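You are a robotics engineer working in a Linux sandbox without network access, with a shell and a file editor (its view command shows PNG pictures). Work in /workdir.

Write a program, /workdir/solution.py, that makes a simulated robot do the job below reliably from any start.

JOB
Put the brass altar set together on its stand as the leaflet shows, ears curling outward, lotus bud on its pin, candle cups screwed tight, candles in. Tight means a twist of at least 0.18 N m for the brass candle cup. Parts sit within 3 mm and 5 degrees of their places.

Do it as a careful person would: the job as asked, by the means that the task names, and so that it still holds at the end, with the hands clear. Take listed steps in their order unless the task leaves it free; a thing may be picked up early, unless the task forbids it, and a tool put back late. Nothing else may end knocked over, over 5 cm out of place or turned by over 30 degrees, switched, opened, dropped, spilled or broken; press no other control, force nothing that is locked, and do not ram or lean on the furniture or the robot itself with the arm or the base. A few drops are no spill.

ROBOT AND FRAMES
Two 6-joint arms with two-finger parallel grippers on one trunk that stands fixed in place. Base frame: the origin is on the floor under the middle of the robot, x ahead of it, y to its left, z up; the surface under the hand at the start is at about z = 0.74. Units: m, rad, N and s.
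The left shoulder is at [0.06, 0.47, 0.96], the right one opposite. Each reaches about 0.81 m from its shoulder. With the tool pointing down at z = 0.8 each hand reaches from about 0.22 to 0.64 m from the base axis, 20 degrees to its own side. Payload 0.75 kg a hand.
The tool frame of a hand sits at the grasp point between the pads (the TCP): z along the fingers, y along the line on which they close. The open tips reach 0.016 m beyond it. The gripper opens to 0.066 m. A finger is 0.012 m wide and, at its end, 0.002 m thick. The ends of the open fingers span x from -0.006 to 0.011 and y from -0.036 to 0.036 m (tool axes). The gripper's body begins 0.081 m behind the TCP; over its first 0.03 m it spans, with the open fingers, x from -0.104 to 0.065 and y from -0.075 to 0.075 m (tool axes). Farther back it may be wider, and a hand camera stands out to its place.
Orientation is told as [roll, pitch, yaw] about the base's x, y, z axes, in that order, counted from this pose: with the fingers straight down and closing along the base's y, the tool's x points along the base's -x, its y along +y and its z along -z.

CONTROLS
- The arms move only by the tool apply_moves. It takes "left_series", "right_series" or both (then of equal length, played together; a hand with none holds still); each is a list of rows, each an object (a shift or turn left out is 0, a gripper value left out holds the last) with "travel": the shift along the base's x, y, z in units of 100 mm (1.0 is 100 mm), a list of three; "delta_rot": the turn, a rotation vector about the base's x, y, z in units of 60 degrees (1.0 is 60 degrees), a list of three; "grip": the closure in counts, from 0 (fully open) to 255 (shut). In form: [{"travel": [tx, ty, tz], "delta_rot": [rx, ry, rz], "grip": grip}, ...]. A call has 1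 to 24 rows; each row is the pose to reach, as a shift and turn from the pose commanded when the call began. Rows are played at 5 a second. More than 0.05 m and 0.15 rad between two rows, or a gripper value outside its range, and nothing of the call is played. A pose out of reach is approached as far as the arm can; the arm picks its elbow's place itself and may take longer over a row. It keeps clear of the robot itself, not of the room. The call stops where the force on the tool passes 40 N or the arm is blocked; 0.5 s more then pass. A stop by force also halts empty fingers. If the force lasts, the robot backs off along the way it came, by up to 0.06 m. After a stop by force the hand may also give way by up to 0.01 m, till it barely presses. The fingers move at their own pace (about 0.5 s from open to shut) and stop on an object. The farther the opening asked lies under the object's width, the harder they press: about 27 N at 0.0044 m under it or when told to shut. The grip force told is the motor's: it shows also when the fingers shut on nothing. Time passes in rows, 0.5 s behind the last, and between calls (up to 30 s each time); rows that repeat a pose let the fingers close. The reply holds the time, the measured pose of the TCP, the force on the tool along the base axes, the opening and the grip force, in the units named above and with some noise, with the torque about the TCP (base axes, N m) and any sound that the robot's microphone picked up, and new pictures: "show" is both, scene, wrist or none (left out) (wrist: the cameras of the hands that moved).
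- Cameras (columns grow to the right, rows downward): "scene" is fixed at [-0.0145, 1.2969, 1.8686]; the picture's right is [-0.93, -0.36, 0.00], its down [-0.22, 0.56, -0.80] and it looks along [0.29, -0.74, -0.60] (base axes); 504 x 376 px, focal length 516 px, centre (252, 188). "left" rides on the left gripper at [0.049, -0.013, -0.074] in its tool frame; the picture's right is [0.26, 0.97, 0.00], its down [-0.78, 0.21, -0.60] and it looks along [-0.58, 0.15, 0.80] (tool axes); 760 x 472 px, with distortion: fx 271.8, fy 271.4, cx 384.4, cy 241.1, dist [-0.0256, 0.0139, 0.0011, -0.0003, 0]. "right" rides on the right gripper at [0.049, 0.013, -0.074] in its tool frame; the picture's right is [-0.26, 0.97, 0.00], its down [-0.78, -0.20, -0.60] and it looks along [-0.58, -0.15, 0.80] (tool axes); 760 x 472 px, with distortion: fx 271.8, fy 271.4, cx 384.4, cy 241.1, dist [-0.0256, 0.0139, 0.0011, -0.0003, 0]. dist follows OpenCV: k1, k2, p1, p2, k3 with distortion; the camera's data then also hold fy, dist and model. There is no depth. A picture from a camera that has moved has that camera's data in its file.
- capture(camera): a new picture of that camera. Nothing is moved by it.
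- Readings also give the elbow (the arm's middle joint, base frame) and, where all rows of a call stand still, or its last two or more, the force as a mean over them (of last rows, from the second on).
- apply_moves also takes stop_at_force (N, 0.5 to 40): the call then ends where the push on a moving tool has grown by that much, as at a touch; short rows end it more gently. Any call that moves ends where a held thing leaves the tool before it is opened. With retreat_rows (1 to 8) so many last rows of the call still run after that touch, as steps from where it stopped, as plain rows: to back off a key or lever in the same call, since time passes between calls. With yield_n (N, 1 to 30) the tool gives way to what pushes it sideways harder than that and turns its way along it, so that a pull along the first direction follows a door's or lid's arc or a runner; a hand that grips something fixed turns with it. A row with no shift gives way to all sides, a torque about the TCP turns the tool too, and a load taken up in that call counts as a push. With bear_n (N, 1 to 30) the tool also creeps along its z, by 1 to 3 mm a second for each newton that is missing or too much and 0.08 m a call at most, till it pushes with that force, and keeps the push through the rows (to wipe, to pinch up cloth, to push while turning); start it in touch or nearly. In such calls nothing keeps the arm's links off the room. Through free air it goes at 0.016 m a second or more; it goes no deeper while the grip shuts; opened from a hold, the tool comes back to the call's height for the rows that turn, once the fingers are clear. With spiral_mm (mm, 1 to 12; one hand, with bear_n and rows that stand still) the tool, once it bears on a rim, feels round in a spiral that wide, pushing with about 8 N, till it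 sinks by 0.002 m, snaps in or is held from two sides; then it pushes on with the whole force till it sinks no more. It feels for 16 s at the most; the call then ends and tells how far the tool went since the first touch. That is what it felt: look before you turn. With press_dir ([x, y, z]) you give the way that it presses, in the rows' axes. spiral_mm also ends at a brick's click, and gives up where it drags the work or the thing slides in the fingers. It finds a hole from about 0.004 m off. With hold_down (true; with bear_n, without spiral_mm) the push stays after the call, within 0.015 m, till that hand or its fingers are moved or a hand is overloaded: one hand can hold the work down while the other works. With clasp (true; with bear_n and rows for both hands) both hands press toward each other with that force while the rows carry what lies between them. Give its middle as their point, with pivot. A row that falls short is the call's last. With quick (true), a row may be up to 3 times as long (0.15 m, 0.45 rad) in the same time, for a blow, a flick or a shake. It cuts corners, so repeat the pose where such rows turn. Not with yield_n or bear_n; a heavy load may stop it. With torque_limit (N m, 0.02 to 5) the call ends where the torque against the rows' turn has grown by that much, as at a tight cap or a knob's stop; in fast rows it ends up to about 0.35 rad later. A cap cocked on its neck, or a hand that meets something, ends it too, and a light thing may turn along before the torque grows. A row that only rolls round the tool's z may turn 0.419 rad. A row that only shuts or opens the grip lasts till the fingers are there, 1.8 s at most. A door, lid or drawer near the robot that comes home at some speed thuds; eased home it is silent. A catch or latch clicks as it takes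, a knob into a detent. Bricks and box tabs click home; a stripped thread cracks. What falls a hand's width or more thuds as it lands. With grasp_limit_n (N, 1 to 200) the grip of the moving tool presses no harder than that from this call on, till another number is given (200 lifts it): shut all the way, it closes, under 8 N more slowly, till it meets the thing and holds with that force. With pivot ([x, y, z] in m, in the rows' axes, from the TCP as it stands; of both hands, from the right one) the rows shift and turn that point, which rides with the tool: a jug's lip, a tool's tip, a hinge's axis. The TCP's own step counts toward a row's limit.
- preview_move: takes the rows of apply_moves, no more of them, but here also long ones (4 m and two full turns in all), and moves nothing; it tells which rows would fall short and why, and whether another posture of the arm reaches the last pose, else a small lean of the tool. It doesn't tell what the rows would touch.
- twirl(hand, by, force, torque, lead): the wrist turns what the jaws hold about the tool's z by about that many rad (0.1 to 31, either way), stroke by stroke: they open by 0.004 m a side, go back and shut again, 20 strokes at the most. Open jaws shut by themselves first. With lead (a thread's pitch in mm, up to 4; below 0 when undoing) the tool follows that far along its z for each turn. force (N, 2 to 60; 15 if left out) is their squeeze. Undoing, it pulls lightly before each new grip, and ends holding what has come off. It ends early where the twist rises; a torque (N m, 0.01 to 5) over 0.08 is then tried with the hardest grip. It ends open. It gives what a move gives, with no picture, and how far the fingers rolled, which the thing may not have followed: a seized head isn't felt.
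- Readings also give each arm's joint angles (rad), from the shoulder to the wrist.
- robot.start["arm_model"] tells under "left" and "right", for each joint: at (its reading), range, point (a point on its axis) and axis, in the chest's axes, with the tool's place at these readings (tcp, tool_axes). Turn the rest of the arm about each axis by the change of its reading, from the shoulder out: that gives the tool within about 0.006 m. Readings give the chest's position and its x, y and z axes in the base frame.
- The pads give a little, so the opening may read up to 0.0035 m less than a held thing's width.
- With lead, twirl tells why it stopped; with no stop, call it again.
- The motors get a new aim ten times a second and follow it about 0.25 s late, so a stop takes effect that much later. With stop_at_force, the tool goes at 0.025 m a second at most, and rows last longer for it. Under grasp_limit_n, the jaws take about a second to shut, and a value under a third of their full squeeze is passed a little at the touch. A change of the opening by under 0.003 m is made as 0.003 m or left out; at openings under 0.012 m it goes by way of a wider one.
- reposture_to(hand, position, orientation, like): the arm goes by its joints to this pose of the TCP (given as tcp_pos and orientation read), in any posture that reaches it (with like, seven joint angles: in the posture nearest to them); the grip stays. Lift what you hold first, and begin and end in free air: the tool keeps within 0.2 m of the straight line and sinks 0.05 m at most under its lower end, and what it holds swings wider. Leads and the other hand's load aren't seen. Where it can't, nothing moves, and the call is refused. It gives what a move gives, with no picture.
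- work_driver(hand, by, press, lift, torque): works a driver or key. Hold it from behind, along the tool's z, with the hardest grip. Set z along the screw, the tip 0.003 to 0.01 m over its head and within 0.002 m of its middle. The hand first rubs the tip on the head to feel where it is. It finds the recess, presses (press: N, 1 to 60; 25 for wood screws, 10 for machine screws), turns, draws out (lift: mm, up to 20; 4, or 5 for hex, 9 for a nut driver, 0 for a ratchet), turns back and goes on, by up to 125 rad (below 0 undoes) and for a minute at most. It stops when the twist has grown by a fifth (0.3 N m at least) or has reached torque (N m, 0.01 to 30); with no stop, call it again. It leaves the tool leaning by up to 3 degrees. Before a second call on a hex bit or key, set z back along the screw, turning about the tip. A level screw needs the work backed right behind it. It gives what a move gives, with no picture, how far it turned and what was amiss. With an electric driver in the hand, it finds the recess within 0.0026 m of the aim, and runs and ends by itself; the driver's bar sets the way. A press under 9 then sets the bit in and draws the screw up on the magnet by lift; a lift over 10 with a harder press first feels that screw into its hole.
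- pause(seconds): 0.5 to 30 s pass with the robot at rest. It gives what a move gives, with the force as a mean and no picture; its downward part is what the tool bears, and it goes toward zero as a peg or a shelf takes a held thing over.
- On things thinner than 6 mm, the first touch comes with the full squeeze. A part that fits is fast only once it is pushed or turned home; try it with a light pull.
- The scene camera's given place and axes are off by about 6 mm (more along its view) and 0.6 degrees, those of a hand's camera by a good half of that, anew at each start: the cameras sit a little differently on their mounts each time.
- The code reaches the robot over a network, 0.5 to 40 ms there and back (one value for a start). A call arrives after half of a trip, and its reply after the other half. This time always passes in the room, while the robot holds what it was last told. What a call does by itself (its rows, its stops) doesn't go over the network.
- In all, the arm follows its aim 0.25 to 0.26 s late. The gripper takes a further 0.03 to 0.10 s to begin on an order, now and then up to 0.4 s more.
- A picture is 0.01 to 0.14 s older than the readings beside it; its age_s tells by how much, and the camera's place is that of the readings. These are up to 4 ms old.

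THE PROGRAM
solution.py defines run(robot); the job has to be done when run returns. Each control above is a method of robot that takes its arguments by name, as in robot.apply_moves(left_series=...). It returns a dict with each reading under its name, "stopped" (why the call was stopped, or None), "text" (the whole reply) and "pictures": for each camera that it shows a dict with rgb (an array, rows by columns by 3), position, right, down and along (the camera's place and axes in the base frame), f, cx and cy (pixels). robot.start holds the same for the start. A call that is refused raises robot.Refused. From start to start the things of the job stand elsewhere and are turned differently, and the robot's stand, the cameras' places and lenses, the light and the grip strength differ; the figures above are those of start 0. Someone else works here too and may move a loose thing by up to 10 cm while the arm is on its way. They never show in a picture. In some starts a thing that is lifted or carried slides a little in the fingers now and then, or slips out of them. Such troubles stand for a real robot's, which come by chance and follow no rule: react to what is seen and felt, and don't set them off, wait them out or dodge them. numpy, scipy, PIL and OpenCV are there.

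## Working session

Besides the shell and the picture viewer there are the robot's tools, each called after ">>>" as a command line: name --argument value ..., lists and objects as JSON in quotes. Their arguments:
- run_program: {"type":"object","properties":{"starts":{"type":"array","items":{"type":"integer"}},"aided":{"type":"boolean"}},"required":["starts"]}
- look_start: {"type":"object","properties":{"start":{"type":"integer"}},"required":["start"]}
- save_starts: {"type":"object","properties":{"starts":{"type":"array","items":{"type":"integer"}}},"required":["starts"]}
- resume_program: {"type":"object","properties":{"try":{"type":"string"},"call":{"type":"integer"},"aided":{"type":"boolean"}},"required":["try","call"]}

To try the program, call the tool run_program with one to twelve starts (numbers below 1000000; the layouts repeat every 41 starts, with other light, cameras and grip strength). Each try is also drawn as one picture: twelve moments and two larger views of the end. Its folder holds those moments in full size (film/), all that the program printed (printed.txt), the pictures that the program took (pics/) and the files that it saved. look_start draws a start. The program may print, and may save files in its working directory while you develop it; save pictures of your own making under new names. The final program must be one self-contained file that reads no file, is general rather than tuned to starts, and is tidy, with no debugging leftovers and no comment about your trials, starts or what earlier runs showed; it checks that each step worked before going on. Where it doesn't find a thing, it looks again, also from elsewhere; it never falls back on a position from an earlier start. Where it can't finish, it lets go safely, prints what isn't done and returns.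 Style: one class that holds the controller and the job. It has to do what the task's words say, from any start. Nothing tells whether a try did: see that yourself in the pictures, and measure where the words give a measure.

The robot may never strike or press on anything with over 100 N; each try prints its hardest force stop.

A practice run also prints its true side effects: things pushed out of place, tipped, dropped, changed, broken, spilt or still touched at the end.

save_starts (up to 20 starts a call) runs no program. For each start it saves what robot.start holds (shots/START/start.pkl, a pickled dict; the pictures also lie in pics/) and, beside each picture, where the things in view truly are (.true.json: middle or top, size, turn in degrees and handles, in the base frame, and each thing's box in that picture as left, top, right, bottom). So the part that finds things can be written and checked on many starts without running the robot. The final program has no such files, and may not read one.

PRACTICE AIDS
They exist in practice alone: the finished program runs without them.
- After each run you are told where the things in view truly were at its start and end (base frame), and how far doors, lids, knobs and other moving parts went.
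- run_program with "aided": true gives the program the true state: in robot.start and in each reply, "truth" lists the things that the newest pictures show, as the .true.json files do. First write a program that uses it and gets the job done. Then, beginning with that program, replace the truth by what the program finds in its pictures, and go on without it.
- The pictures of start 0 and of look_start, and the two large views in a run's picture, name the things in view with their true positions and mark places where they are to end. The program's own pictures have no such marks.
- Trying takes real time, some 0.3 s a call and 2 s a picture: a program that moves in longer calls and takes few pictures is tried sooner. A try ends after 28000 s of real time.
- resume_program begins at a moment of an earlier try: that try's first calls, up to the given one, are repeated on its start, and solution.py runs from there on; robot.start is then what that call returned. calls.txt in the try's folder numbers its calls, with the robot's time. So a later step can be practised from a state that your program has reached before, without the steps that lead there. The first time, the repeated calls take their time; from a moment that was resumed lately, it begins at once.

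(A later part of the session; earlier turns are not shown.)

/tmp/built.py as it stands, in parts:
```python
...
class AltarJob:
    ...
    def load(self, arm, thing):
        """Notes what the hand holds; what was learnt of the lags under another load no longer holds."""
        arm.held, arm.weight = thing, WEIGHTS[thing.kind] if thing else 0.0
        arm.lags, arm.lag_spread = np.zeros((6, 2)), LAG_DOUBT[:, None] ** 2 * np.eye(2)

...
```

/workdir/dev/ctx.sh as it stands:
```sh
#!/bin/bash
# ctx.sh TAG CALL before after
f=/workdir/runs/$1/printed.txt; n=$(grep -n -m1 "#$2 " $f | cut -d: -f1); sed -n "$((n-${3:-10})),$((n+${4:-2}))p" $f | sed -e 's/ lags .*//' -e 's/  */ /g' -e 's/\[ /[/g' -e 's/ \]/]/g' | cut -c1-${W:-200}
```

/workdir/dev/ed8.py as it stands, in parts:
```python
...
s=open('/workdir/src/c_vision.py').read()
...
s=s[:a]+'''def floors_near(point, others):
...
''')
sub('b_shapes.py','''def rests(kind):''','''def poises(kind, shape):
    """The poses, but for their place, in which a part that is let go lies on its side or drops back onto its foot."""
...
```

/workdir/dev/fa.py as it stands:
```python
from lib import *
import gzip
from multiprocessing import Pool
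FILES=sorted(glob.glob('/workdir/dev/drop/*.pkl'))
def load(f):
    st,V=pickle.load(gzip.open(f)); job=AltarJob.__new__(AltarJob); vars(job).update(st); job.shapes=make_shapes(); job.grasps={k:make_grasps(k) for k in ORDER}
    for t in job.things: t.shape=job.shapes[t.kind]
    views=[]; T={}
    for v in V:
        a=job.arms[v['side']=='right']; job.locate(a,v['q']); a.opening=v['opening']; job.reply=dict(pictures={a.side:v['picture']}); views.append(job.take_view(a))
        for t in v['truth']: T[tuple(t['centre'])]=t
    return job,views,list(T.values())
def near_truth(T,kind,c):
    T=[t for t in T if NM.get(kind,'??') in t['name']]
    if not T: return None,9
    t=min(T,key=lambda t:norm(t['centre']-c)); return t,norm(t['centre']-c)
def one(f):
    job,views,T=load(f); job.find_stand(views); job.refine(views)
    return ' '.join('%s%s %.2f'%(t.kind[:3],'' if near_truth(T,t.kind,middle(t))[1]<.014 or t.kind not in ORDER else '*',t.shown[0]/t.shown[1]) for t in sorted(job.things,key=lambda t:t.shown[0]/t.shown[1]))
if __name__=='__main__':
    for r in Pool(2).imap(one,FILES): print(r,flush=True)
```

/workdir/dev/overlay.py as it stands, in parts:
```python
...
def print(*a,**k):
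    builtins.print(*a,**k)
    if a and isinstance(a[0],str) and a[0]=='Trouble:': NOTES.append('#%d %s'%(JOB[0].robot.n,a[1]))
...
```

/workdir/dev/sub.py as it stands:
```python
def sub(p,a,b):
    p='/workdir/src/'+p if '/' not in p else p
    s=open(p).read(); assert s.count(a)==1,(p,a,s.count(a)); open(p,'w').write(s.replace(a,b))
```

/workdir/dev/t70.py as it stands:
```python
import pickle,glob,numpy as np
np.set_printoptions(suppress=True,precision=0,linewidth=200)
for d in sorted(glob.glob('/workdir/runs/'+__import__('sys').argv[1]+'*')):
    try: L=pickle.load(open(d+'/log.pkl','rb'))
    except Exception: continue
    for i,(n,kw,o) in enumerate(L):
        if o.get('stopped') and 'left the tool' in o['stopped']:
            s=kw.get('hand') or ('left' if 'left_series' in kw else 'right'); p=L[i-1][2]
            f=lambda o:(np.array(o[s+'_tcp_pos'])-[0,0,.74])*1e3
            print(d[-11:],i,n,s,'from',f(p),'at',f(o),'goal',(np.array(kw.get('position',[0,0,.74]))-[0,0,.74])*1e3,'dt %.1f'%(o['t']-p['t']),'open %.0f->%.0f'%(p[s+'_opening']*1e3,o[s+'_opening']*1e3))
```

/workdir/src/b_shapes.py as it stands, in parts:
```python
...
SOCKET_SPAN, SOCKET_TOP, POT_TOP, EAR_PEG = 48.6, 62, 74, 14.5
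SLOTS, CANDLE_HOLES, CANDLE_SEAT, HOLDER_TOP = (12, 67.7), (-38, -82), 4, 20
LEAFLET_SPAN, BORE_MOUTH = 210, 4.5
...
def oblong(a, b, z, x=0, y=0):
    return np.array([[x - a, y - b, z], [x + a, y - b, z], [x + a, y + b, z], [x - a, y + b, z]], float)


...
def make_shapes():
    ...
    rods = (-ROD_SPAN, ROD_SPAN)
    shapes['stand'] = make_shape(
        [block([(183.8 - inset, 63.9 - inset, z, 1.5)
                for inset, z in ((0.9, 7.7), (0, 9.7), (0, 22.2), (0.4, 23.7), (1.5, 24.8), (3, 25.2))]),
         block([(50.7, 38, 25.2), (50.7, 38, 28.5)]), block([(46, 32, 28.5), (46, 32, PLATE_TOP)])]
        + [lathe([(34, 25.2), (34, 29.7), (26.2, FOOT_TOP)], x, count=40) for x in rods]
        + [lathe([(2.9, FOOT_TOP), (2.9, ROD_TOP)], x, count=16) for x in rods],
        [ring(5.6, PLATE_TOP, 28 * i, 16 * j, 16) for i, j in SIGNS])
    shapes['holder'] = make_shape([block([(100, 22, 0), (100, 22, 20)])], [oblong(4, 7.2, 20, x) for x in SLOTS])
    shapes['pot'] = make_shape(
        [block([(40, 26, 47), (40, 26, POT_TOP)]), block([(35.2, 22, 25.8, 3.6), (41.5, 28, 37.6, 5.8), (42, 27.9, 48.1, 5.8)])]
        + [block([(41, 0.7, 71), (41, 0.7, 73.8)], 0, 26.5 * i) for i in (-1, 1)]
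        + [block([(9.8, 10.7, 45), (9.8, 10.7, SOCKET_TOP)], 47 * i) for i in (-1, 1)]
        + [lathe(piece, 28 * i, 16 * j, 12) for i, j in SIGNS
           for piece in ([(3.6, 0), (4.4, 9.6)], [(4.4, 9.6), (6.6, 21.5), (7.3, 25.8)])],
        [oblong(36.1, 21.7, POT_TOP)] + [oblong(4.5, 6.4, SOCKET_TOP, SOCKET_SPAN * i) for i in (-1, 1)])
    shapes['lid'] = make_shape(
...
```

View /workdir/dev/v/a.png

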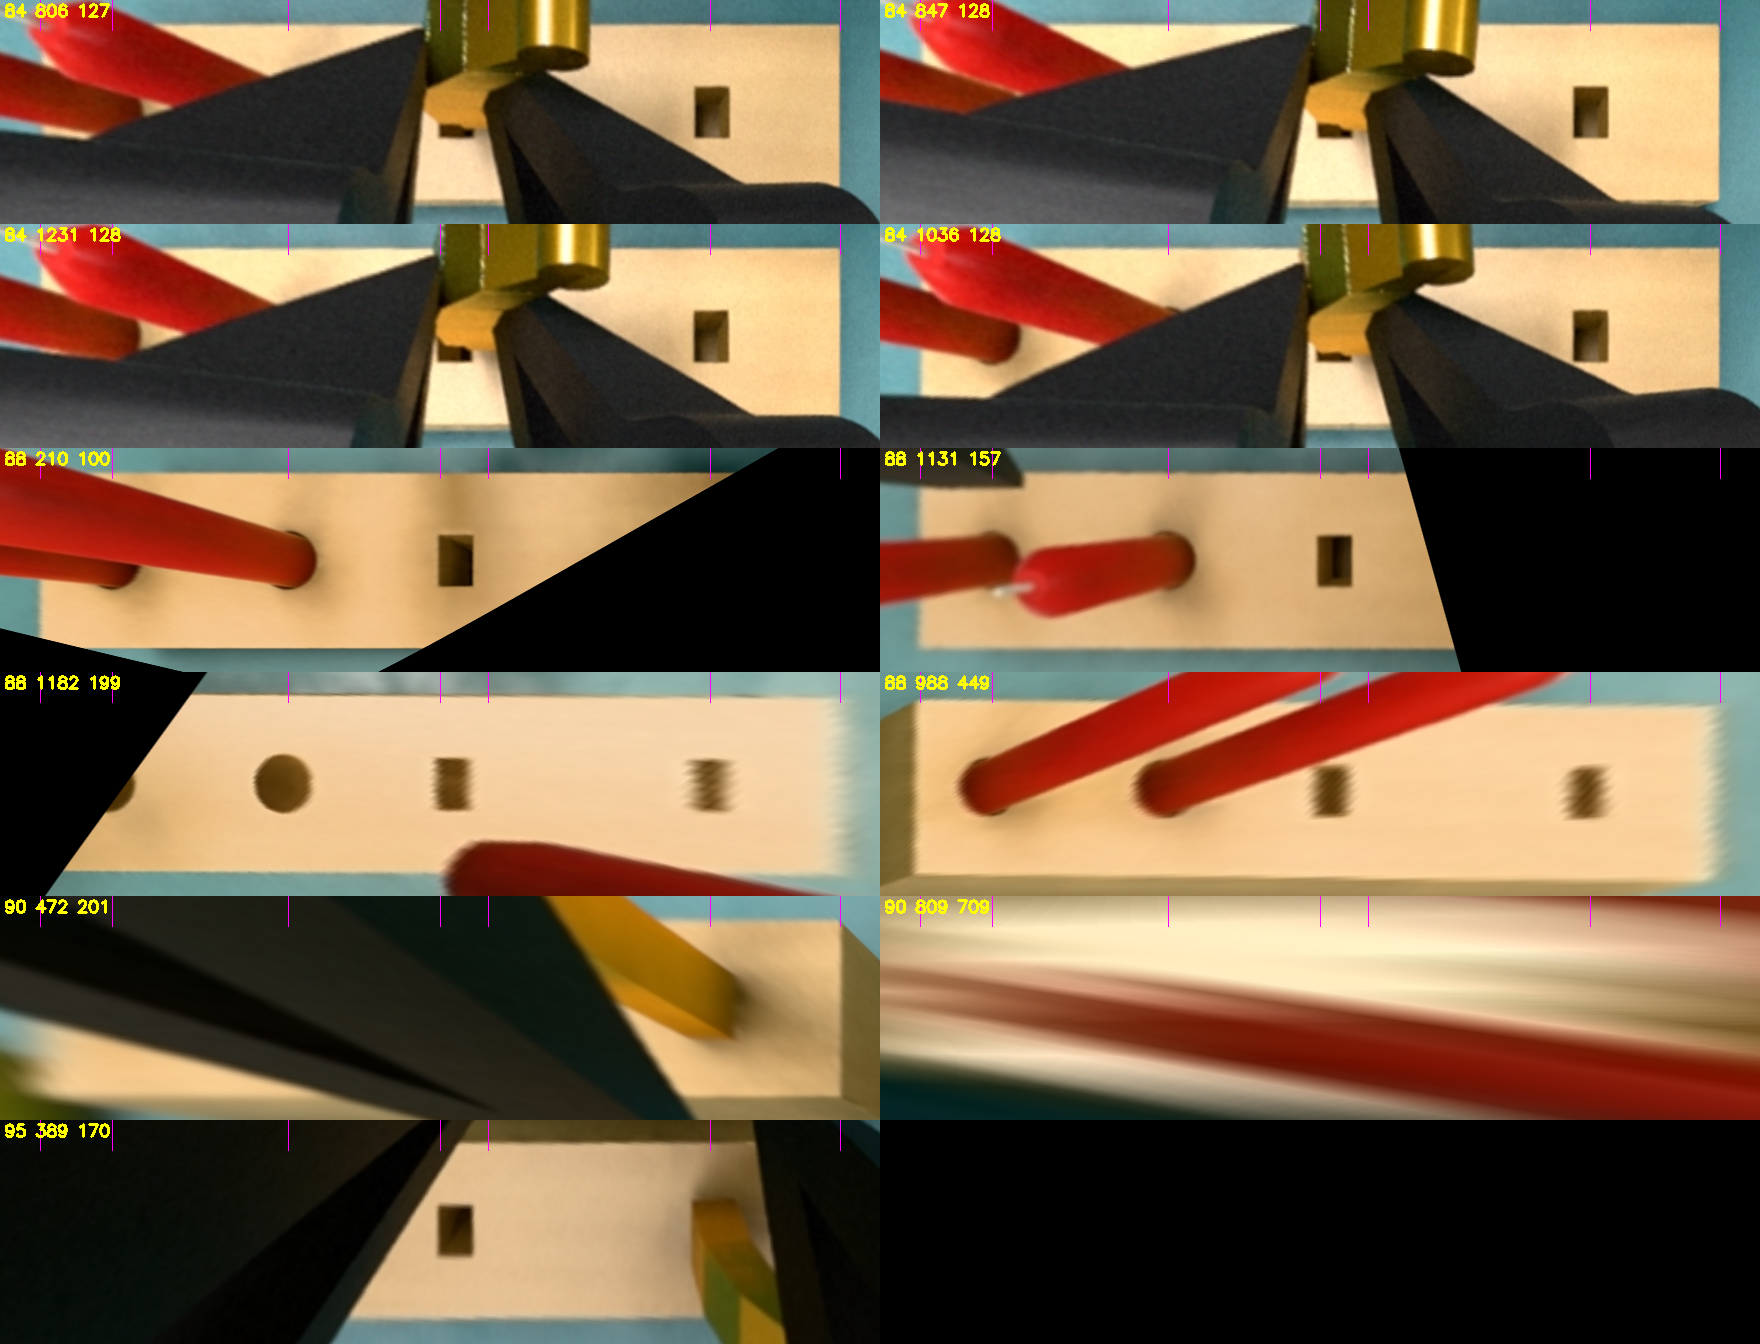

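```bash
cd /workdir/dev && python3 - <<'E'
from sub import sub
sub('b_shapes.py',"(12, 67.7), (-38","(4, 68), (-38")
sub('b_shapes.py',"oblong(4, 7.2, 20, x)","oblong(4.3, 6.3, 20, x)")
E
cd ..; n=$(grep -n "PICK pot" runs/037_start90/printed.txt | head -1 | cut -d: -f1); tail -n +$n runs/037_start90/printed.txt | grep -v "swing\|^$" | sed -e 's/ lags .*//' -e 's/  */ /g' | cut -c1-200 | head -80; cat dev/fg.out | tail -n +24
```

```text
PICK pot left at [347. 197.2] cost 10.0 tilt 20 head -177 -> relay [350. 99.6]
 grip #1062 open 65.9 force 0.1
 glide #1063 z 118.2 err [-0.8 0.5 -0.6 -0. 0.1 -0.1] F [ 1.3 -0.3 0.8]
 look #1064 pot sup 0.04 n539 sur 0.7 step [-0.5 1. -0.1 -0.1 0. 0.1] | stand 0.74 0.4 | at [347. 197.2 28. ] lean 60.5 true [374. 262.] z[-7. 61.] tilt 80 yaw 117.0 
Trouble: the pot is not where it was
SURVEY 4 cpu 119: holder(418,-250) lid(451,-51) ear(343,-101) ear(418,-318) candle(418,-212) candle(418,-168) bud(662,-206) pot(345,247)
CK #1123 t=1639 
PICK pot left at [345.5 246.7] cost 5.4 tilt 40 head -154 -> seat [591.7 56.3]
 grip #1127 open 37.1 force 0.0
 glide #1128 z 75.3 err [-0.4 -0.2 -1.3 -0.1 -0. 0.1] F [ 4.1 -0.1 -0.2]
 look #1129 pot sup 0.06 n663 sur 0.6 step [ 0.4 -0.9 -0.1 -0. -0. -0.4] | stand 0.00 0.0 | at [345.5 246.7 20.5] lean 79.7 true [409. 253.] z[-7. 61.] tilt 80 yaw 77.0 
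Trouble: the pot is not where it was
 grip #1133 open 65.9 force 0.1
SURVEY 5 cpu 117: holder(418,-250) lid(451,-51) ear(343,-101) ear(418,-318) candle(418,-211) candle(418,-167) bud(662,-206) pot(376,262)
CK #1190 t=1773 
PICK pot left at [376.4 262. ] cost 6.9 tilt 39 head 168 -> seat [591.8 56.3]
 grip #1194 open 37.1 force 0.0
 glide #1195 z 88.5 err [ 0. -0.1 -1.1 0.2 0. 0.3] F [ 3.7 -1. -2.3]
 look #1196 pot sup 0.49 n480 sur 3.7 step [ 1.6 0.7 -0.7 0.8 0.7 0.4] | stand 0.72 1.7 | at [377.7 262.7 20.1] lean 78.9 true [409. 253.] z[-7. 61.] tilt 80 yaw 77.0 
 glide #1197 z 58.0 err [ 5.4 -0.7 9.7 -0.8 -1.3 -0.2] F [-0.2 0.3 12.1]
 look #1198 pot sup 0.20 n582 sur 4.5 step [ 6.7 -0.5 0.2 0.3 0.1 -1. ] | stand 0.60 1.0 | at [377.7 262.8 20.1] lean 78.9 true [413. 252.] z[ 0. 56.] tilt 90 yaw 77.0 
Trouble: the pot is not where it was
 grip #1203 open 65.9 force 0.2
SURVEY 6 cpu 120: holder(418,-250) lid(451,-51) ear(343,-101) ear(418,-318) candle(418,-212) candle(418,-167) bud(662,-206) pot(381,261)
CK #1260 t=1909 
Trouble: no way found to bring the next pot to its place
SURVEY 7 cpu 250: holder(418,-250) lid(451,-51) ear(418,-318) candle(418,-212) candle(418,-168) bud(662,-206) pot(394,269) ear(342,-101)
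CK #1337 t=2115 
PICK pot left at [394.3 269.1] cost 17.7 tilt 40 head 154 -> relay [423.2 96.8]
 grip #1343 open 37.1 force 0.1
 glide #1344 z 88.0 err [ 0.6 1.3 -0.8 0.3 0.1 0.5] F [ 5.3 -3.6 -1.7]
 look #1345 pot sup 0.55 n445 sur 1.4 step [ 1.1 -1. -0.5 -0.4 -0.1 0. ] | stand 0.78 0.2 | at [395.3 268.5 20.9] lean 79.8 true [424. 252.] z[-7. 61.] tilt 80 yaw 64.0 
 glide #1346 z 57.9 err [ 3.6 -0.3 9.4 -0.3 -0.7 -0. ] F [ 3.6 -0.7 16.4]
 look #1347 pot sup 0.21 n501 sur 3.9 step [ 4.7 -0.3 -0.8 -0.2 0.4 -2. ] | stand 0.78 0.9 | at [395.1 268.5 20.9] lean 79.8 true [429. 249.] z[-1. 58.] tilt 92 yaw 64.0 
Trouble: the pot is not where it was
Not done: pot not in its place, ear not in its place, lid not in its place, bud not in its place, candle not in its place.
#115 the bell sits badly in the fingers; #1001 the next pot does not show; #1064 the pot is not where it was; #1129 the pot is not where it was; #1198 the pot is not where it was; #1260 no way found t
VERDICT 17 seen, worst 1.0 mm 0 deg, twists ['0.29', '0.35'] BAD(7) candle off 248.7 tilt 0 yaw 0; ear off 265.1 tilt 90 yaw 41; candle off 267.5 tilt 0 yaw 0
```

```bash
cd /workdir/dev && cat > tr.py <<'E'
"""tr.py TAG name: true trace of things"""
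import pickle,sys,numpy as np
L=pickle.load(open('/workdir/runs/%s/log.pkl'%sys.argv[1],'rb')); seen=[]
lo,hi=(int(sys.argv[3]),int(sys.argv[4])) if sys.argv[3:] else (0,1e9)
for n,kw,o in L:
    for t in o.get('truth',[]):
        if sys.argv[2] in t['name'] and lo<=o['n']<=hi:
            k=(np.array(t['centre']),t.get('tilt',0))
            if all(np.linalg.norm(k[0]-s[0])>.004 or abs(k[1]-s[1])>6 for s in seen): seen.append(k); print('#%d t%.0f'%(o['n'],o['t']),n,t['centre'],'tilt',t.get('tilt'),'yaw',t.get('yaw'))
E
python3 tr.py 037_start90 pot; grep "SURVEY\|Trouble\|PICK\|~~\|!!" ../runs/037_start90/printed.txt | cut -c1-330 | head -24
```

```text
#0 t0 start [0.415, 0.153, 0.777] tilt 0 yaw 110.0
#124 t156 reposture_to [0.401, 0.166, 0.777] tilt 0 yaw 115.0
#125 t157 apply_moves [0.395, 0.172, 0.777] tilt 0 yaw 116.0
#189 t279 reposture_to [0.397, 0.167, 0.78] tilt 5 yaw 109.0
#191 t281 reposture_to [0.388, 0.176, 0.777] tilt 0 yaw 108.0
#193 t284 reposture_to [0.371, 0.192, 0.777] tilt 0 yaw 82.0
#194 t285 reposture_to [0.374, 0.202, 0.777] tilt 0 yaw 83.0
#195 t286 reposture_to [0.384, 0.214, 0.777] tilt 0 yaw 105.0
#230 t387 reposture_to [0.369, 0.214, 0.778] tilt 1 yaw 122.0
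#231 t389 reposture_to [0.352, 0.197, 0.785] tilt 16 yaw 159.0
#232 t390 reposture_to [0.353, 0.203, 0.777] tilt 0 yaw 154.0
#233 t391 reposture_to [0.351, 0.195, 0.781] tilt 13 yaw 158.0
#235 t394 reposture_to [0.365, 0.217, 0.777] tilt 0 yaw 159.0
#262 t484 apply_moves [0.383, 0.22, 0.788] tilt 24 yaw 157.0
#263 t485 apply_moves [0.376, 0.198, 0.786] tilt 60 yaw -176.0
#1057 t1508 reposture_to [0.376, 0.207, 0.788] tilt 62 yaw 165.0
#1058 t1509 reposture_to [0.379, 0.264, 0.768] tilt 88 yaw 117.0
#1059 t1510 apply_moves [0.374, 0.262, 0.767] tilt 80 yaw 117.0
#1117 t1632 reposture_to [0.369, 0.266, 0.767] tilt 80 yaw 114.0
#1118 t1634 reposture_to [0.365, 0.269, 0.767] tilt 80 yaw 110.0
#1119 t1635 reposture_to [0.374, 0.267, 0.767] tilt 80 yaw 105.0
#1120 t1636 reposture_to [0.394, 0.258, 0.767] tilt 80 yaw 92.0
#1121 t1637 reposture_to [0.406, 0.253, 0.767] tilt 80 yaw 82.0
#1197 t1811 apply_moves [0.413, 0.252, 0.768] tilt 90 yaw 77.0
#1258 t1907 reposture_to [0.43, 0.249, 0.769] tilt 94 yaw 64.0
#1259 t1909 reposture_to [0.424, 0.252, 0.767] tilt 80 yaw 64.0
SURVEY 1 cpu 22: holder(418,-250) pot(418,154) lid(451,-51) ear(418,-318) ear(343,-101) candle(418,-212) candle(418,-168) pan(515,398) pan(496,-352) bell(697,314) bell(349,-343) vase(483,327) vase(698,-89) cup(676,432) cup(368,362) bud(661,-206) neck(473,-154) neck(600,310)
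PICK bell right at [ 349.5 -342.9] cost 2.7 tilt 58 head 74 -> seat [582.8 -75.1]
PICK bell left at [696.4 314. ] cost 2.9 tilt 37 head -30 -> seat [583.1 194.9]
Trouble: the bell sits badly in the fingers
   !! refused it found no way there; nothing moved
SURVEY 2 cpu 389: holder(418,-250) lid(451,-51) ear(343,-101) ear(418,-318) candle(418,-212) candle(418,-168) pan(515,398) pan(497,-352) vase(483,327) vase(698,-89) cup(675,432) cup(368,362) bud(662,-206) neck(473,-153) neck(600,310) bell(479,167)
PICK bell left at [478.9 167.2] cost 1.6 tilt 30 head 6 -> seat [599.4 191.2]
PICK vase left at [483.1 327.1] cost 0.4 tilt 22 head 24 -> seat [599.5 191.2]
PICK vase right at [698.3 -88.7] cost 7.5 tilt 58 head 45 -> seat [586.9 -78.4]
PICK pan left at [514.6 397.3] cost 0.3 tilt 22 head 30 -> seat [599.5 191.2]
PICK pan right at [ 496.5 -351.6] cost 0.6 tilt 37 head 90 -> seat [586.9 -78.5]
PICK neck left at [600.1 310.4] cost 0.9 tilt 22 head -14 -> seat [599.5 191.2]
PICK neck right at [ 472.8 -153.4] cost 1.6 tilt 37 head 129 -> seat [586.9 -78.5]
PICK cup left at [675.4 432. ] cost 0.1 tilt 30 head 9 -> seat [599.5 191.2]
PICK cup left at [368.5 362.3] cost 2.8 tilt 58 head -67 -> seat [587.1 -78.5]
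   !! refused it found no way there; nothing moved
PICK cup right at [587.1 -78.7] cost 0.0 tilt 38 head 31 -> seat [586.  -77.8]
Trouble: the next pot does not show
SURVEY 3 cpu 105: holder(418,-249) lid(451,-51) ear(343,-101) ear(418,-318) candle(418,-211) candle(418,-167) bud(662,-205) pot(347,197)
PICK pot left at [347.  197.2] cost 10.0 tilt 20 head -177 -> relay [350.   99.6]
Trouble: the pot is not where it was
SURVEY 4 cpu 119: holder(418,-250) lid(451,-51) ear(343,-101) ear(418,-318) candle(418,-212) candle(418,-168) bud(662,-206) pot(345,247)
PICK pot left at [345.5 246.7] cost 5.4 tilt 40 head -154 -> seat [591.7  56.3]
Trouble: the pot is not where it was
```

```bash
cd /workdir/dev && W=190 ./ctx.sh 037_start90 115 14 60; cat ../src/h_motion.py
```

```text
 swing #101 left q [-4 15 89 -16 50 24] miss [-0.1 0.1 0.1 -0.2 -0. 0.2]
 swing #102 left q [-9 45 79 -32 25 48] miss [-0.1 0.1 -0.1 0.6 0.1 -1.]
 grip #103 open 62.0 force 0.0
 glide #104 z 63.9 err [-1.3 1. -1.4 -0. 0.3 0.] F [1.9 -0.9 -1.6]
 look #105 bell sup 0.70 n159 sur 1.0 step [0.4 -0.1 -0.4 0. -0.1 -0.6] | stand 0.73 0.8 | at [696.8 313.8 -0.] lean 0.0 true [692. 314.] z[0. 30.] tilt 0 yaw 93.0 
 glide #106 z 39.7 err [-1.1 -0.5 -1.3 0. 0.3 0.1] F [-4.8 1.3 2.6]
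 look #107 bell sup 0.71 n190 sur 0.6 step [0.4 0.1 0.1 0.1 -0.2 -0.7] | stand 0.66 0.7 | at [697.1 313.9 -0.] lean 0.0 true [692. 314.] z[0. 30.] tilt 0 yaw 93.0 
 glide #108 z 25.9 err [-0.4 0.2 0.8 0.4 0.2 -0.2] F [-6.7 1.4 2.1]
 glide #109 z 20.0 err [0.7 0.9 0.6 -0.1 0.1 0.] F [-3.7 0.4 1.4]
 glide #110 z 20.0 err [-0.3 -1.2 -1.7 0.1 -0.1 -0.1] F [4.6 -0.2 -2.7]
 glide #111 z 20.0 err [-1.7 -1.3 -2.2 -0.1 0.5 0.3] F [1.4 -0.5 -2.9]
 grip #112 open 44.9 force 33.5
 glide #113 z 33.2 err [-0.5 0.6 -1.4 0.7 4. 0.1] F [0.9 0.1 -6.3]
 glide #114 z 48.7 err [-2. 0.8 -5.6 1.3 7.2 0.3] F [-6.1 1. -1.]
 look #115 bell sup 0.61 n194 sur 0.4 step [-0.1 0.3 0.3 -0.1 -0. 0.2] | stand 0.67 0.6 | at [691.6 314.6 25.9] lean 7.5 true [689. 314.] z[22. 59.] tilt 8 yaw 93.0 
Trouble: the bell sits badly in the fingers
 swing #116 left q [-10 56 48 -20 77 33] miss [0. -0.2 0.1 0.1 -0.2 -0.1]
 swing #117 left q [-10 56 38 -20 113 33] miss [-0. 0.2 0.3 -0.1 -0.4 0.]
 swing #118 left q [-25 56 38 -20 113 33] miss [1. -0.1 -0.1 0.5 -0. -0.1]
 swing #119 left q [-30 48 62 -55 73 62] miss [0.5 -0.5 0.3 -0.2 -0.4 -0.]
 swing #120 left q [-34 39 85 -90 34 90] miss [-0.5 0. -0.2 -0.7 0.4 0.8]
 !! refused it found no way there; nothing moved
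 swing #122 left q [-35 37 93 -102 20 99] miss [-0.1 0. -0.2 0.4 0.1 -0.7]
 swing #123 left q [-37 34 101 -113 7 109] miss [-0.1 -0.1 0.1 -2.7 -0.4 2.5]
 swing #124 left q [-38 31 109 -125 -6 119] miss [0.1 1.4 0.5 1.1 -0.2 -0.1]
 swing #124 left q [-38 31 109 -125 -6 119] miss [0.1 1.4 0.5 1.1 -0.2 -0.1]
 glide #125 z 65.1 err [-1.7 0.5 2.8 0.1 -0.3 -0.] F [3.7 -3.2 -1.7]
 glide #126 z 62.1 err [-0.1 -1.3 3.5 0. -0.2 -0.2] F [-0.8 1.5 4.]
 glide #127 z 59.1 err [0.5 -1.7 5.5 -0.7 -0.2 0.5] F [1.6 -1. 6.6]
 glide #128 z 56.1 err [1.2 -2. 7.7 -1. -0.1 0.5] F [0.6 0.7 9.]
 glide #129 z 53.1 err [2.6 -2.7 9.3 -1.4 -0.4 0.4] F [0.3 -1. 10.9]
 glide #130 z 62.4 err [-0.1 0.1 -0.2 -0. 0.1 0.3] F [0.4 0.5 -1.1]
 grip #131 open 60.8 force 0.1
 glide #132 z 83.2 err [-1.3 0.5 -1.7 -0.1 0.2 -0.] F [3. -2.1 -1.9]
 glide #133 z 107.5 err [-0.2 1.2 -0.2 0.1 -0.2 -0.] F [3.6 -2. -2.9]
 swing #136 left q [-38 22 102 -109 20 87] miss [0.2 0. -0. 0.9 0.3 -0.8]
 swing #137 left q [-38 24 87 -78 48 41] miss [-0.1 -0. 0.2 -0.4 0.1 0.1]
 swing #138 left q [-37 26 73 -48 76 -4] miss [-0.1 0. 0.2 -0.3 -0. 0.4]
 swing #139 left q [-37 28 58 -17 104 -49] miss [-0.2 0.2 -0.4 0.1 0.1 -0.1]
 grip #140 open 65.9 force 0.0
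 swing #142 left q [-39 15 78 -2 102 -9] miss [0.2 -0.2 0.6 0.1 -0. -0.7]
 swing #144 left q [-32 28 60 4 117 19] miss [0. -0.2 0.3 -0. -0.4 0.1]
 swing #146 left q [-48 27 62 14 112 45] miss [0.3 0. -0.1 0. 0.1 -0.4]
 swing #148 left q [-31 47 26 15 122 35] miss [-0.2 -0.3 0.6 -0.3 -0.4 0.1]
 swing #150 left q [-34 47 26 19 121 64] miss [-0. -0.1 -0.4 0.1 0. -0.1]
 swing #151 left q [-36 47 26 23 120 93] miss [-0. -0.2 -0.2 -0. 0.4 0.2]
 swing #153 left q [-17 18 74 10 99 73] miss [0.2 0.2 0.2 0.5 0.1 -0.]
 swing #155 left q [-24 -3 100 -14 62 35] miss [-0.2 -0. 0.1 0.1 0.1 -0.1]
 swing #157 left q [0 -15 100 0 75 0] miss [0.2 0.2 -0.3 -0.1 0.5 0.1]
 swing #158 right q [33 23 67 16 102 45] miss [-0. 0. 0. -0.2 -0.2 0.]
 grip #159 open 65.5 force 0.0
 swing #161 right q [35 11 84 1 100 5] miss [0.4 -0. -0.1 -0.2 0.1 0.4]
 swing #163 right q [28 23 68 -5 113 -23] miss [0. -0.1 0.2 0.1 -0.1 -0.]
 swing #165 right q [45 21 72 -15 108 -47] miss [-0.5 -0.2 0.2 0.3 -0.4 -0.2]
 swing #167 right q [28 38 42 -15 114 -37] miss [0.3 0.1 -0.2 -0.4 0.2 0.1]
 swing #169 right q [30 38 43 -18 113 -65] miss [0. -0.2 0.2 0.2 -0.2 -0.2]
 swing #170 right q [33 38 44 -22 111 -93] miss [-0.1 -0.2 0.2 0.2 -0.2 0.2]
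 swing #172 right q [13 16 77 -11 97 -78] miss [-0.1 -0. 0. -0.1 0.1 0.]
 swing #174 right q [18 -5 102 17 63 -42] miss [0.3 0.2 -0.4 0.1 0.3 -0.1]
 swing #176 right q [0 -15 100 0 75 0] miss [-0.2 -0. 0.3 -0.4 -0.1 -0.]
 swing #177 left q [-18 13 87 0 70 -2] miss [0.1 0.1 -0.3 0.2 -0.3 0.2]
 swing #178 left q [-36 41 73 -1 66 -5] miss [0.1 -0.1 0.2 0.2 -0.3 0.1]
 swing #180 left q [-31 43 73 -11 68 35] miss [-0.3 0. 0.1 -0.1 -0.2 -0.1]
 swing #181 left q [-25 44 73 -22 69 74] miss [0.1 -0. 0. -0.1 -0. 0.4]
 swing #182 left q [-20 46 73 -32 71 114] miss [-0. -0. -0. 0.1 0.1 -0.5]
 swing #184 left q [-22 42 73 -22 75 77] miss [-0.1 -0.1 -0.1 -0.1 0.1 -0.2]
 swing #185 left q [-23 39 74 -12 79 40] miss [-0. 0.2 -0.1 -0.1 0.2 0.3]
 swing #186 left q [-25 35 75 -2 83 4] miss [0. -0.2 0.1 0.1 -0.5 -0.2]
 swing #187 left q [-33 44 65 6 87 -39] miss [0. 0. -0.1 0.1 0.1 -0.2]
 swing #188 left q [-41 52 55 15 90 -82] miss [0.1 0.3 -0.5 -0.3 0.4 0.2]
 swing #189 left q [-48 60 45 24 94 -125] miss [-1. 0.7 0.5 -0.5 -0.4 -1.4]
 swing #191 left q [-48 53 55 19 89 -79] miss [0.3 -0.1 -0.2 0.6 0.7 0.3]
 swing #192 left q [-48 47 65 13 85 -34] miss [0.2 -0.2 0.4 -0.2 -0.2 0.7]
 swing #193 left q [-48 41 76 8 80 11] miss [-0.1 -0.2 0.2 0.1 -0.4 -0.1]
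 swing #194 left q [-44 46 67 4 84 49] miss [0.5 -0.3 -0.3 0.1 0.3 0.2]

    # ------------------------------------------------------------ moving an arm

    def read(self, reply):
        self.reply = reply
        for arm in self.arms:
            arm.opening = reply[arm.side + '_opening']
            self.locate(arm, read_arm(arm, reply)[0])

    def halted(self, arm):
        """Tells whether the last call was stopped, and takes the aim back if so."""
        if self.reply['stopped']:
            arm.aim = arm.q + joint_lags(arm, arm.q)[0]
            if arm.held and 'left the tool' in self.reply['stopped']:
                raise RuntimeError(f'the {arm.held.kind} has slipped')
        return bool(self.reply['stopped'])

    def play(self, arm, aims, grip=None, **options):
        """Sends joint aims as rows; tells whether they all ran."""
        aims = np.reshape(aims, (-1, 6))
        stride = gap(forward(arm, aims), forward(arm, np.vstack([arm.aim, aims[:-1]])))
        counts = np.maximum(norm(stride[:, :3], axis=1) / 0.04, norm(stride[:, 3:], axis=1) / 0.12).astype(int) + 1
        aims = np.vstack([np.linspace(a, b, n + 1)[1:] for a, b, n in zip([arm.aim, *aims], aims, counts)])
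        for part in np.array_split(aims, (len(aims) + 23) // 24):
            rows = [dict(travel=(step[:3] * 10).tolist(), delta_rot=(step[3:] / (60 * DEG)).tolist(),
                         **({} if grip is None else dict(grip=int(grip))))
                    for step in gap(forward(arm, part), forward(arm, arm.aim))]
            self.read(self.robot.apply_moves(**{arm.side + '_series': rows}, **options))
            arm.aim = part[-1]
            if self.halted(arm) or 'out of reach' in self.reply['text']:
                return False
        return True

    def lead(self, arm, path):
        """Aims that lie ahead of a joint path by each joint's friction and sag, and the joints' last senses."""
        sense = np.clip(np.diff(np.vstack([arm.q, path]), axis=0) * len(path) / (0.08 * DEG), -1, 1)
        sag, friction = joint_lags(arm, path)
        return np.clip(path + sag + sense * friction, *arm.limits), sense[-1]

    def learn_lags(self, arm, miss, sense, moved):
        """Kalman update of each joint's sag and friction beyond the model, from how far it fell short of its goal."""
        arm.lag_spread += LAG_DOUBT[:, None] ** 2 * np.diag([1, 0.3]) * (0.02 + min(moved, 1))
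        rows = np.c_[np.ones(6), sense]
        gain = (arm.lag_spread * rows[:, None]).sum(2)
        total = (gain * rows).sum(1) + joint_lags(arm, arm.q)[1] ** 2 * (0.1 + 2 * (1 - abs(sense)))
        change = gain * (np.clip(miss, -DEG, DEG) / total)[:, None]
        arm.lags = np.clip(arm.lags + change, -3 * LAG_DOUBT, 3 * LAG_DOUBT)
        arm.lag_spread -= gain[:, :, None] * gain[:, None] / total[:, None, None]

    def load(self, arm, thing):
        """Notes what the hand holds; what was learnt of the lags under another load no longer holds."""
        arm.held, arm.weight = thing, WEIGHTS[thing.kind] if thing else 0.0
        arm.lags, arm.lag_spread = np.zeros((6, 2)), LAG_DOUBT[:, None] ** 2 * np.eye(2)

    def swing(self, arm, q):
        """Goes to joint readings by the joints; a swing that is refused is made in short ones, or in rows."""
        moved, ((aim,), sense) = norm(q - arm.q), self.lead(arm, q[None])
        pose, like = forward(arm, aim), np.zeros(7)
        like[arm.index] = aim * arm.sense
        try:
            self.read(self.robot.reposture_to(
                hand=arm.side, position=pose[:3, 3].tolist(), like=like.tolist(),
                orientation=Rotation.from_matrix(pose[:3, :3] @ pointing(0, 0).T).as_euler('xyz').tolist()))
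        except self.robot.Refused:
            if moved > 12 * DEG:
                for via in np.linspace(arm.q, q, 4)[1:]:
                    self.swing(arm, via)
                return
            self.play(arm, np.linspace(arm.aim, aim, 7)[1:])
            aim = inverse(arm, pose, arm.q)
        arm.aim = aim
        if self.halted(arm):
            raise RuntimeError(f'the {arm.side} arm has met something')
        self.learn_lags(arm, q - arm.q, sense, moved)

    def follow(self, arm, poses, free=True):
        """Leads the tool through true poses; where it is free of contact, the joints' lags are learnt."""
        path = sparing_joints(arm, poses)
        moved, (aims, sense) = norm(path[-1] - arm.q), self.lead(arm, path)
        ran = self.play(arm, aims)
        if ran and free:
            self.learn_lags(arm, path[-1] - arm.q, sense, moved)
        return ran

    def glide(self, arm, goal, free=True):
        way = gap(goal, arm.local)
        count = int(max(norm(way[:3]) / 0.01, norm(way[3:]) / 0.08)) + 1
        return self.follow(arm, nudged(arm.local, np.linspace(0, way, count + 1)[1:]), free)

    def settle(self, arm, goal):
        for _ in range(3):
            self.glide(arm, goal)
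            if norm(gap(goal, arm.local)[:3]) < 1.2 * MM:
                break

    def travel(self, arm, goal):
        """Goes to joint readings round everything, in swings short enough to stay near the straight line."""
        for q in self.route(arm, goal):
            for via in np.linspace(arm.q, q, int(abs(q - arm.q).max() / (50 * DEG)) + 2)[1:]:
                self.swing(arm, via)

    def park(self, arms):
        for arm in arms:
            if abs(arm.q - PARK).max() > 5 * DEG:
                self.travel(arm, PARK)

    def make_way(self, arm):
        self.park([other for other in self.arms if other is not arm])

    def grip(self, arm, opening, squeeze=FULL_SQUEEZE):
        self.play(arm, [arm.aim] * 2, grip=255 * (1 - opening / OPEN), grasp_limit_n=squeeze)
```

```bash
cd /workdir/dev && W=190 ./ctx.sh 037_start95 580 14 12; grep "SURVEY\|PICK cup" ../runs/037_start95/printed.txt | cut -c1-200; python3 t70.py 037; cat fg.out | tail -n +24 | cut -c1-150
```

```text
 swing #566 left q [-56 6 101 5 36 -26] miss [0.1 0. -0. 0. -0. -0.1]
 swing #567 left q [-52 10 119 -24 -1 0] miss [-0. 0.3 -0.3 -3.3 0.2 3.5]
 swing #568 left q [-48 15 137 -52 -38 25] miss [-0.1 -0.1 0.1 0.8 -0. -0.8]
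 swing #569 left q [-48 32 135 -40 -49 9] miss [0.1 0.3 -0.4 0.4 -0.1 -0.2]
 grip #570 open 46.8 force 0.0
 glide #571 z 48.0 err [-0.9 -1.7 0.5 0. -0.1 -0.5] F [-3.1 1.5 3.2]
 look #572 cup sup 0.58 n96 sur 0.7 step [-0.1 0.7 -0.2 -0.1 -0.2 0.4] | stand 0.67 0.7 | at [465. 210.4 0.] lean 0.0 true [480. 95.] z[150. 184.] tilt 0 yaw -133.0 
 glide #573 z 32.9 err [-0.6 0.5 -1.3 0.3 -0.1 -0.7] F [-2.4 1.8 2.6]
 look #574 cup sup 0.58 n119 sur 1.3 step [-0.4 0.4 -0.4 -0.1 -0.3 -0.3] | stand 0.64 2.0 | at [464.5 211. -0.] lean 0.0 true [480. 95.] z[150. 184.] tilt 0 yaw -133.0 
 glide #575 z 24.2 err [-1.2 -0.6 -1.2 0.1 0.2 -0.4] F [-2.8 2.2 1.7]
 glide #576 z 20.5 err [-0.1 0.6 -1. 0.3 0.3 0.2] F [-2.6 2.2 1.4]
 grip #577 open 26.5 force 24.4
 glide #578 z 34.6 err [-0.3 0.1 -1.1 0. 0.1 -0.] F [1.9 -1.9 -5.9]
 glide #579 z 50.1 err [0.1 -0.4 -1.6 0.1 0.1 -0.] F [1.7 -1.5 -5.9]
 look #580 cup sup 0.56 n91 sur 0.6 step [0.4 -0. 0.2 0.5 -1.1 -0.1] | stand 0.70 0.8 | at [465. 210.7 29.4] lean 0.9 true [480. 95.] z[150. 184.] tilt 0 yaw -133.0 
Trouble: the cup sits badly in the fingers
 swing #581 left q [-56 14 142 -21 -39 8] miss [-0. -0.1 0. -0. -0. 0.1]
 swing #582 left q [-47 23 134 10 -40 -4] miss [0. 0.2 -0.2 -0.2 -0.1 -0.1]
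 swing #583 left q [-38 33 126 40 -41 -16] miss [0.1 0. -0.3 0.5 0.3 -0.3]
 glide #584 z 46.1 err [-0.6 0. -0.3 -0.1 0.2 -0.1] F [-2. 1.7 1.5]
 glide #585 z 38.1 err [-0. 0.3 0.3 -0.1 0.1 0.] F [-1.1 2.3 2.]
 glide #586 z 30.1 err [0.1 0.7 -0.7 0. 0.1 0.2] F [-1.9 1.9 1.3]
 glide #587 z 27.1 err [-0.4 0.2 -0.5 -0. 0.1 0.] F [-2. 1.8 0.8]
 glide #588 z 24.1 err [-0.1 0.2 -0.1 -0.1 0.1 0.1] F [-2.2 1.9 2.2]
 glide #589 z 21.1 err [0.3 -0. 0.5 -0.1 0.1 0.1] F [-2.3 2.3 1.5]
 glide #590 z 18.1 err [0.7 -0.6 0.9 -0.2 -0. 0.] F [-2.2 1.7 3.3]
 glide #591 z 15.1 err [1.3 -1.2 3.8 -0.5 -0.4 -0.] F [-3.2 3.9 6.6]
SURVEY 1 cpu 21: holder(362,-326) pot(235,92) lid(362,-56) ear(365,-394) ear(519,-337) candle(360,-288) candle(358,-244) pan(261,-513) pan(567,312) bell(391,277) bell(282,-139) vase(324,153) vase(444,
PICK cup left at [548.1 202.9] cost 0.1 tilt 22 head -30 -> seat [479.7  92.4]
PICK cup left at [465.1 209.8] cost 6.6 tilt 60 head -14 -> seat [ 477.7 -177.7]
SURVEY 2 cpu 12: holder(362,-326) pot(235,92) lid(362,-56) ear(518,-337) ear(365,-394) candle(360,-288) candle(358,-244) cup(384,106) bud(231,-270)
PICK cup right at [383.9 106.3] cost 0.4 tilt 36 head 37 -> seat [ 478.  -177.4]
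```

```bash
cd /workdir/dev && ps aux | grep fg.py | head -3; wc fg.out; tail -3 fg.out; free -m; cat ../src/a_head.py | sed -n 1,200p
```

```text
agent     4135  0.0  0.0   4320  2604 ?        S    09:39   0:00 grep fg.py
  23  290 1399 fg.out
  inspect [295. 310. 753.] 0
  stray [295. 310. 753.] n18 -> pot 1.13 tilt 92 | true brass censer pot d44 tilt 90
  cpu 172
               total        used        free      shared  buff/cache   available
Mem:            3984         365        3415          13         429        3618
Swap:              0           0           0
"""Puts the brass altar set together on its stand with two soft arms and their hand cameras."""
import itertools
from types import SimpleNamespace as Record

import cv2
import numpy as np
from numpy.linalg import inv, norm
from scipy.linalg import block_diag
from scipy.ndimage import gaussian_filter, maximum_filter
from scipy.optimize import linear_sum_assignment
from scipy.sparse.csgraph import dijkstra
from scipy.spatial import ConvexHull
from scipy.spatial.transform import Rotation

MM = 0.001
DEG = np.pi / 180
TABLE = 0.74
UP = np.array([0.0, 0.0, 1.0])


# ---------------------------------------------------------------- rigid frames

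def frame(place=(0, 0, 0), axes=np.eye(3)):
    """Homogeneous frames from places and axes; both may be stacks."""
    place, axes = np.asarray(place, float), np.asarray(axes, float)
    pose = np.zeros(np.broadcast_shapes(place.shape[:-1], axes.shape[:-2]) + (4, 4))
    pose[..., :3, :3], pose[..., :3, 3], pose[..., 3, 3] = axes, place, 1
    return pose


def turn(vector):
    return Rotation.from_rotvec(np.reshape(vector, (-1, 3))).as_matrix().reshape(np.shape(vector) + (3,))


def euler(order, *angles):
    """Axes after turns about the named axes, each taken along by the turns before it."""
    axes = np.eye(3)
    for name, angle in zip(order, angles):
        cross, angle = np.cross(np.eye(3), np.eye(3)['XYZ'.index(name)]), np.asarray(angle)[..., None, None]
        axes = axes @ (np.eye(3) + np.sin(angle) * cross + (1 - np.cos(angle)) * (cross @ cross))
    return axes


def upright(x, y, z, yaw=0.0):
    return frame(np.stack(np.broadcast_arrays(x, y, z), -1), euler('Z', yaw))


def pointing(tilt, heading, roll=0.0):
    """Tool axes with the fingers tilted from straight down toward a heading."""
    return euler('ZYZ', heading, np.pi - tilt, roll)


def carry(pose, points):
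    return np.asarray(points) @ pose[..., :3, :3].swapaxes(-1, -2) + pose[..., None, :3, 3]


def shifted(pose, shift):
    return frame(pose[..., :3, 3] + shift, pose[..., :3, :3])


def nudged(pose, step):
    """The pose after a shift and a turn about its own origin, both in the outer axes."""
    return frame(pose[..., :3, 3] + step[..., :3], turn(step[..., 3:]) @ pose[..., :3, :3])


def gap(goal, pose):
    """The step that nudges pose onto goal."""
    rotation = Rotation.from_matrix(goal[..., :3, :3] @ pose[..., :3, :3].swapaxes(-1, -2))
    return np.concatenate([goal[..., :3, 3] - pose[..., :3, 3], rotation.as_rotvec()], -1)


def wrap(angle):
    return (angle + np.pi) % (2 * np.pi) - np.pi


# ---------------------------------------------------------------- arm kinematics

def make_arm(side, start):
    """Link lengths, joint senses and ranges of one arm, taken from the robot's own description."""
    model = start['arm_model'][side]
    index = [i for i, axis in enumerate(model['axis']) if norm(axis) > 0.5]
    points, axes = np.array(model['point'])[index], np.array(model['axis'])[index]
    upper, fore, hand = points[2] - points[1], points[4] - points[2], model['tcp'] - points[4]
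    sense = np.sign([axes[0, 2], 1, 1, axes[3] @ fore, 1, axes[5] @ hand])
    outward = np.cross(axes[1], UP)
    return Record(
        side=side, index=index, sense=sense, shoulder=points[1] + start['chest position'],
        upper=norm(upper), fore=norm(fore), hand=norm(hand),
        crank=np.arctan2(upper @ outward, upper[2]) - model['at'][index[1]],
        limits=np.sort(np.array(model['range'])[index] * sense[:, None]).T)


def forward(arm, q):
    """Tool poses for joint angles: waist, shoulder, elbow, forearm roll, wrist pitch, wrist roll."""
    waist, shoulder, elbow, *wrist = np.moveaxis(q, -1, 0)
    fore = euler('ZY', waist, shoulder + elbow)
    axes = fore @ euler('ZYZ', *wrist)
    upper = euler('ZY', waist, shoulder + arm.crank)
    return frame(arm.shoulder + arm.upper * upper[..., 2] + arm.fore * fore[..., 2] + arm.hand * axes[..., 2], axes)


def inverse(arm, pose, near=np.zeros(6)):
    """Joint angles for tool poses, the wrist on the branch nearer to `near`; the elbow is straight out of reach."""
    x, y, z = np.moveaxis(pose[..., :3, 3] - arm.hand * pose[..., :3, 2] - arm.shoulder, -1, 0)
    span = np.sqrt(x * x + y * y + z * z)
    bend = np.arccos(np.clip((span ** 2 - arm.upper ** 2 - arm.fore ** 2) / (2 * arm.upper * arm.fore), -1, 1))
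    lean = np.arccos(z / span) - np.arctan2(arm.fore * np.sin(bend), arm.upper + arm.fore * np.cos(bend))
    waist = np.arctan2(y, x)
    m = euler('ZY', waist, lean + bend).swapaxes(-1, -2) @ pose[..., :3, :3]
    roll = np.arctan2(m[..., 1, 2], m[..., 0, 2])
    twist = wrap(np.arctan2(m[..., 1, 0] - m[..., 0, 1], m[..., 0, 0] + m[..., 1, 1]) - roll)
    flip = abs(wrap(roll - near[..., 3])) > np.pi / 2
    pitch = np.arccos(np.clip(m[..., 2, 2], -1, 1)) * (1 - 2 * flip)
    return np.stack([waist, lean - arm.crank, bend + arm.crank,
                     wrap(roll + np.pi * flip), pitch, wrap(twist + np.pi * flip)], -1)


def gravity_torques(arm, q, load=0.0):
    """The torques on the joints from the weight of the arm and of a load at the TCP."""
    upper, fore = euler('ZY', q[..., 0], q[..., 1] + arm.crank), euler('ZY', q[..., 0], q[..., 1] + q[..., 2])
    wrist = fore @ euler('ZY', q[..., 3], q[..., 4])
    hand = wrist @ euler('Z', q[..., 5]) @ (HAND_MOMENT + load * arm.hand * UP)
    lower = hand + (FORE_MOMENT + load * arm.fore) * fore[..., 2]
    whole = lower + (UPPER_MOMENT + load * arm.upper) * upper[..., 2]
    pairs = zip((whole, whole, lower, hand, hand, hand),
                (UP, fore[..., 1], fore[..., 1], fore[..., 2], wrist[..., 1], wrist[..., 2]))
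    return np.stack([moment[..., 0] * axis[..., 1] - moment[..., 1] * axis[..., 0] for moment, axis in pairs], -1)


UPPER_MOMENT, FORE_MOMENT, HAND_MOMENT = 6.6, 4.5, np.array([-0.07, 0.0, 0.7])
SHOULDER_STRENGTH = 12.1  # N m; the shoulder holds more, but does not lift it
SOFTNESS = np.array([0.1, 0.135, 0.1, 0.6, 0.45, 0.6]) * DEG  # per N m
FRICTION = np.array([0.07, 0.18, 0.18, 0.15, 0.17, 0.2]) * DEG  # of the unloaded joints
LAG_DOUBT = np.array([[0.1, 0.25, 0.2, 0.2, 0.2, 0.2], [0.06, 0.18, 0.15, 0.1, 0.1, 0.1]]).T * DEG
JOINTS, BASE, PLAY, SLACK = slice(0, 6), slice(6, 12), slice(12, 15), slice(15, 21)
ARM_DOUBT = np.r_[np.array([1.5, 1, 1, 3, 3, 3.5]) * DEG, np.array([5, 5, 2]) * MM, [0.4 * DEG] * 3,
                  [0.6 * DEG] * 3, [0.8 * MM] * 3, [0.25 * DEG] * 3]


def joint_lags(arm, q):
    """Each joint's sag under the weight that it bears, and its friction, which grows with that weight."""
    sag = -SOFTNESS * gravity_torques(arm, q, arm.weight)
    return sag + arm.lags[:, 0], FRICTION + 0.55 * abs(sag) + arm.lags[:, 1]


def joint_errors(arm, errors, q):
    """The joints' offsets, with the play of the wrist taken up by the hand's weight."""
    return errors[JOINTS] + np.r_[0, 0, 0, errors[PLAY]] * np.tanh(gravity_torques(arm, q) / 0.03)


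def base_error(arm, errors):
    return nudged(frame(arm.shoulder), errors[BASE]) @ frame(-arm.shoulder)


def true_pose(arm, q, errors=None):
    """Where the tool really is at joint readings q."""
    errors = arm.errors if errors is None else errors
    return nudged(base_error(arm, errors) @ forward(arm, q + joint_errors(arm, errors, q)), errors[SLACK])


def joints_for(arm, pose, near=np.zeros(6)):
    """The joint readings at which the tool really has this pose."""
    q = inverse(arm, inv(base_error(arm, arm.errors)) @ nudged(pose, -arm.errors[SLACK]), near)
    return q - joint_errors(arm, arm.errors, q - arm.errors[JOINTS])


def give(arm):
    """How far the tool gives way upward to a push of one newton."""
    return SOFTNESS @ (gravity_torques(arm, arm.q, 1) - gravity_torques(arm, arm.q)) ** 2


def overload(arm, q, weight):
    return abs(gravity_torques(arm, q, weight)[..., 1]) - SHOULDER_STRENGTH


def sparing_joints(arm, poses):
    """Joint readings for nearby poses; where the shoulder can't lift its load, the tool leans back so that it needn't."""
    leans = np.outer(np.arange(0, 30, 0.25) * DEG, np.r_[0, 0, 0, euler('Z', arm.q[0])[:, 1]])
    q = joints_for(arm, nudged(poses[:, None], leans), arm.q)
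    able = (overload(arm, q, arm.weight) < 0) | (q[..., 1] > arm.q[1] - 0.3 * DEG)
    return q[np.arange(len(q)), able.argmax(1)]


def read_arm(arm, reply):
    """Joint readings, refined by the finer reading of the tool's pose, and that pose."""
    q = np.array(reply[arm.side + '_joint angles'])[arm.index] * arm.sense
    pose = frame(reply[arm.side + '_tcp_pos'], euler('ZYX', *reply[arm.side + '_orientation'][::-1]) @ pointing(0, 0))
    weight = np.array([1, 1, 1, 0.1, 0.1, 0.1]) * 10
    here = forward(arm, q)
    slope = gap(forward(arm, q + 1e-5 * np.eye(6)), here).T / 1e-5 * weight[:, None]
    return q + np.linalg.solve(slope.T @ slope + np.eye(6), slope.T @ (gap(pose, here) * weight)), pose
```

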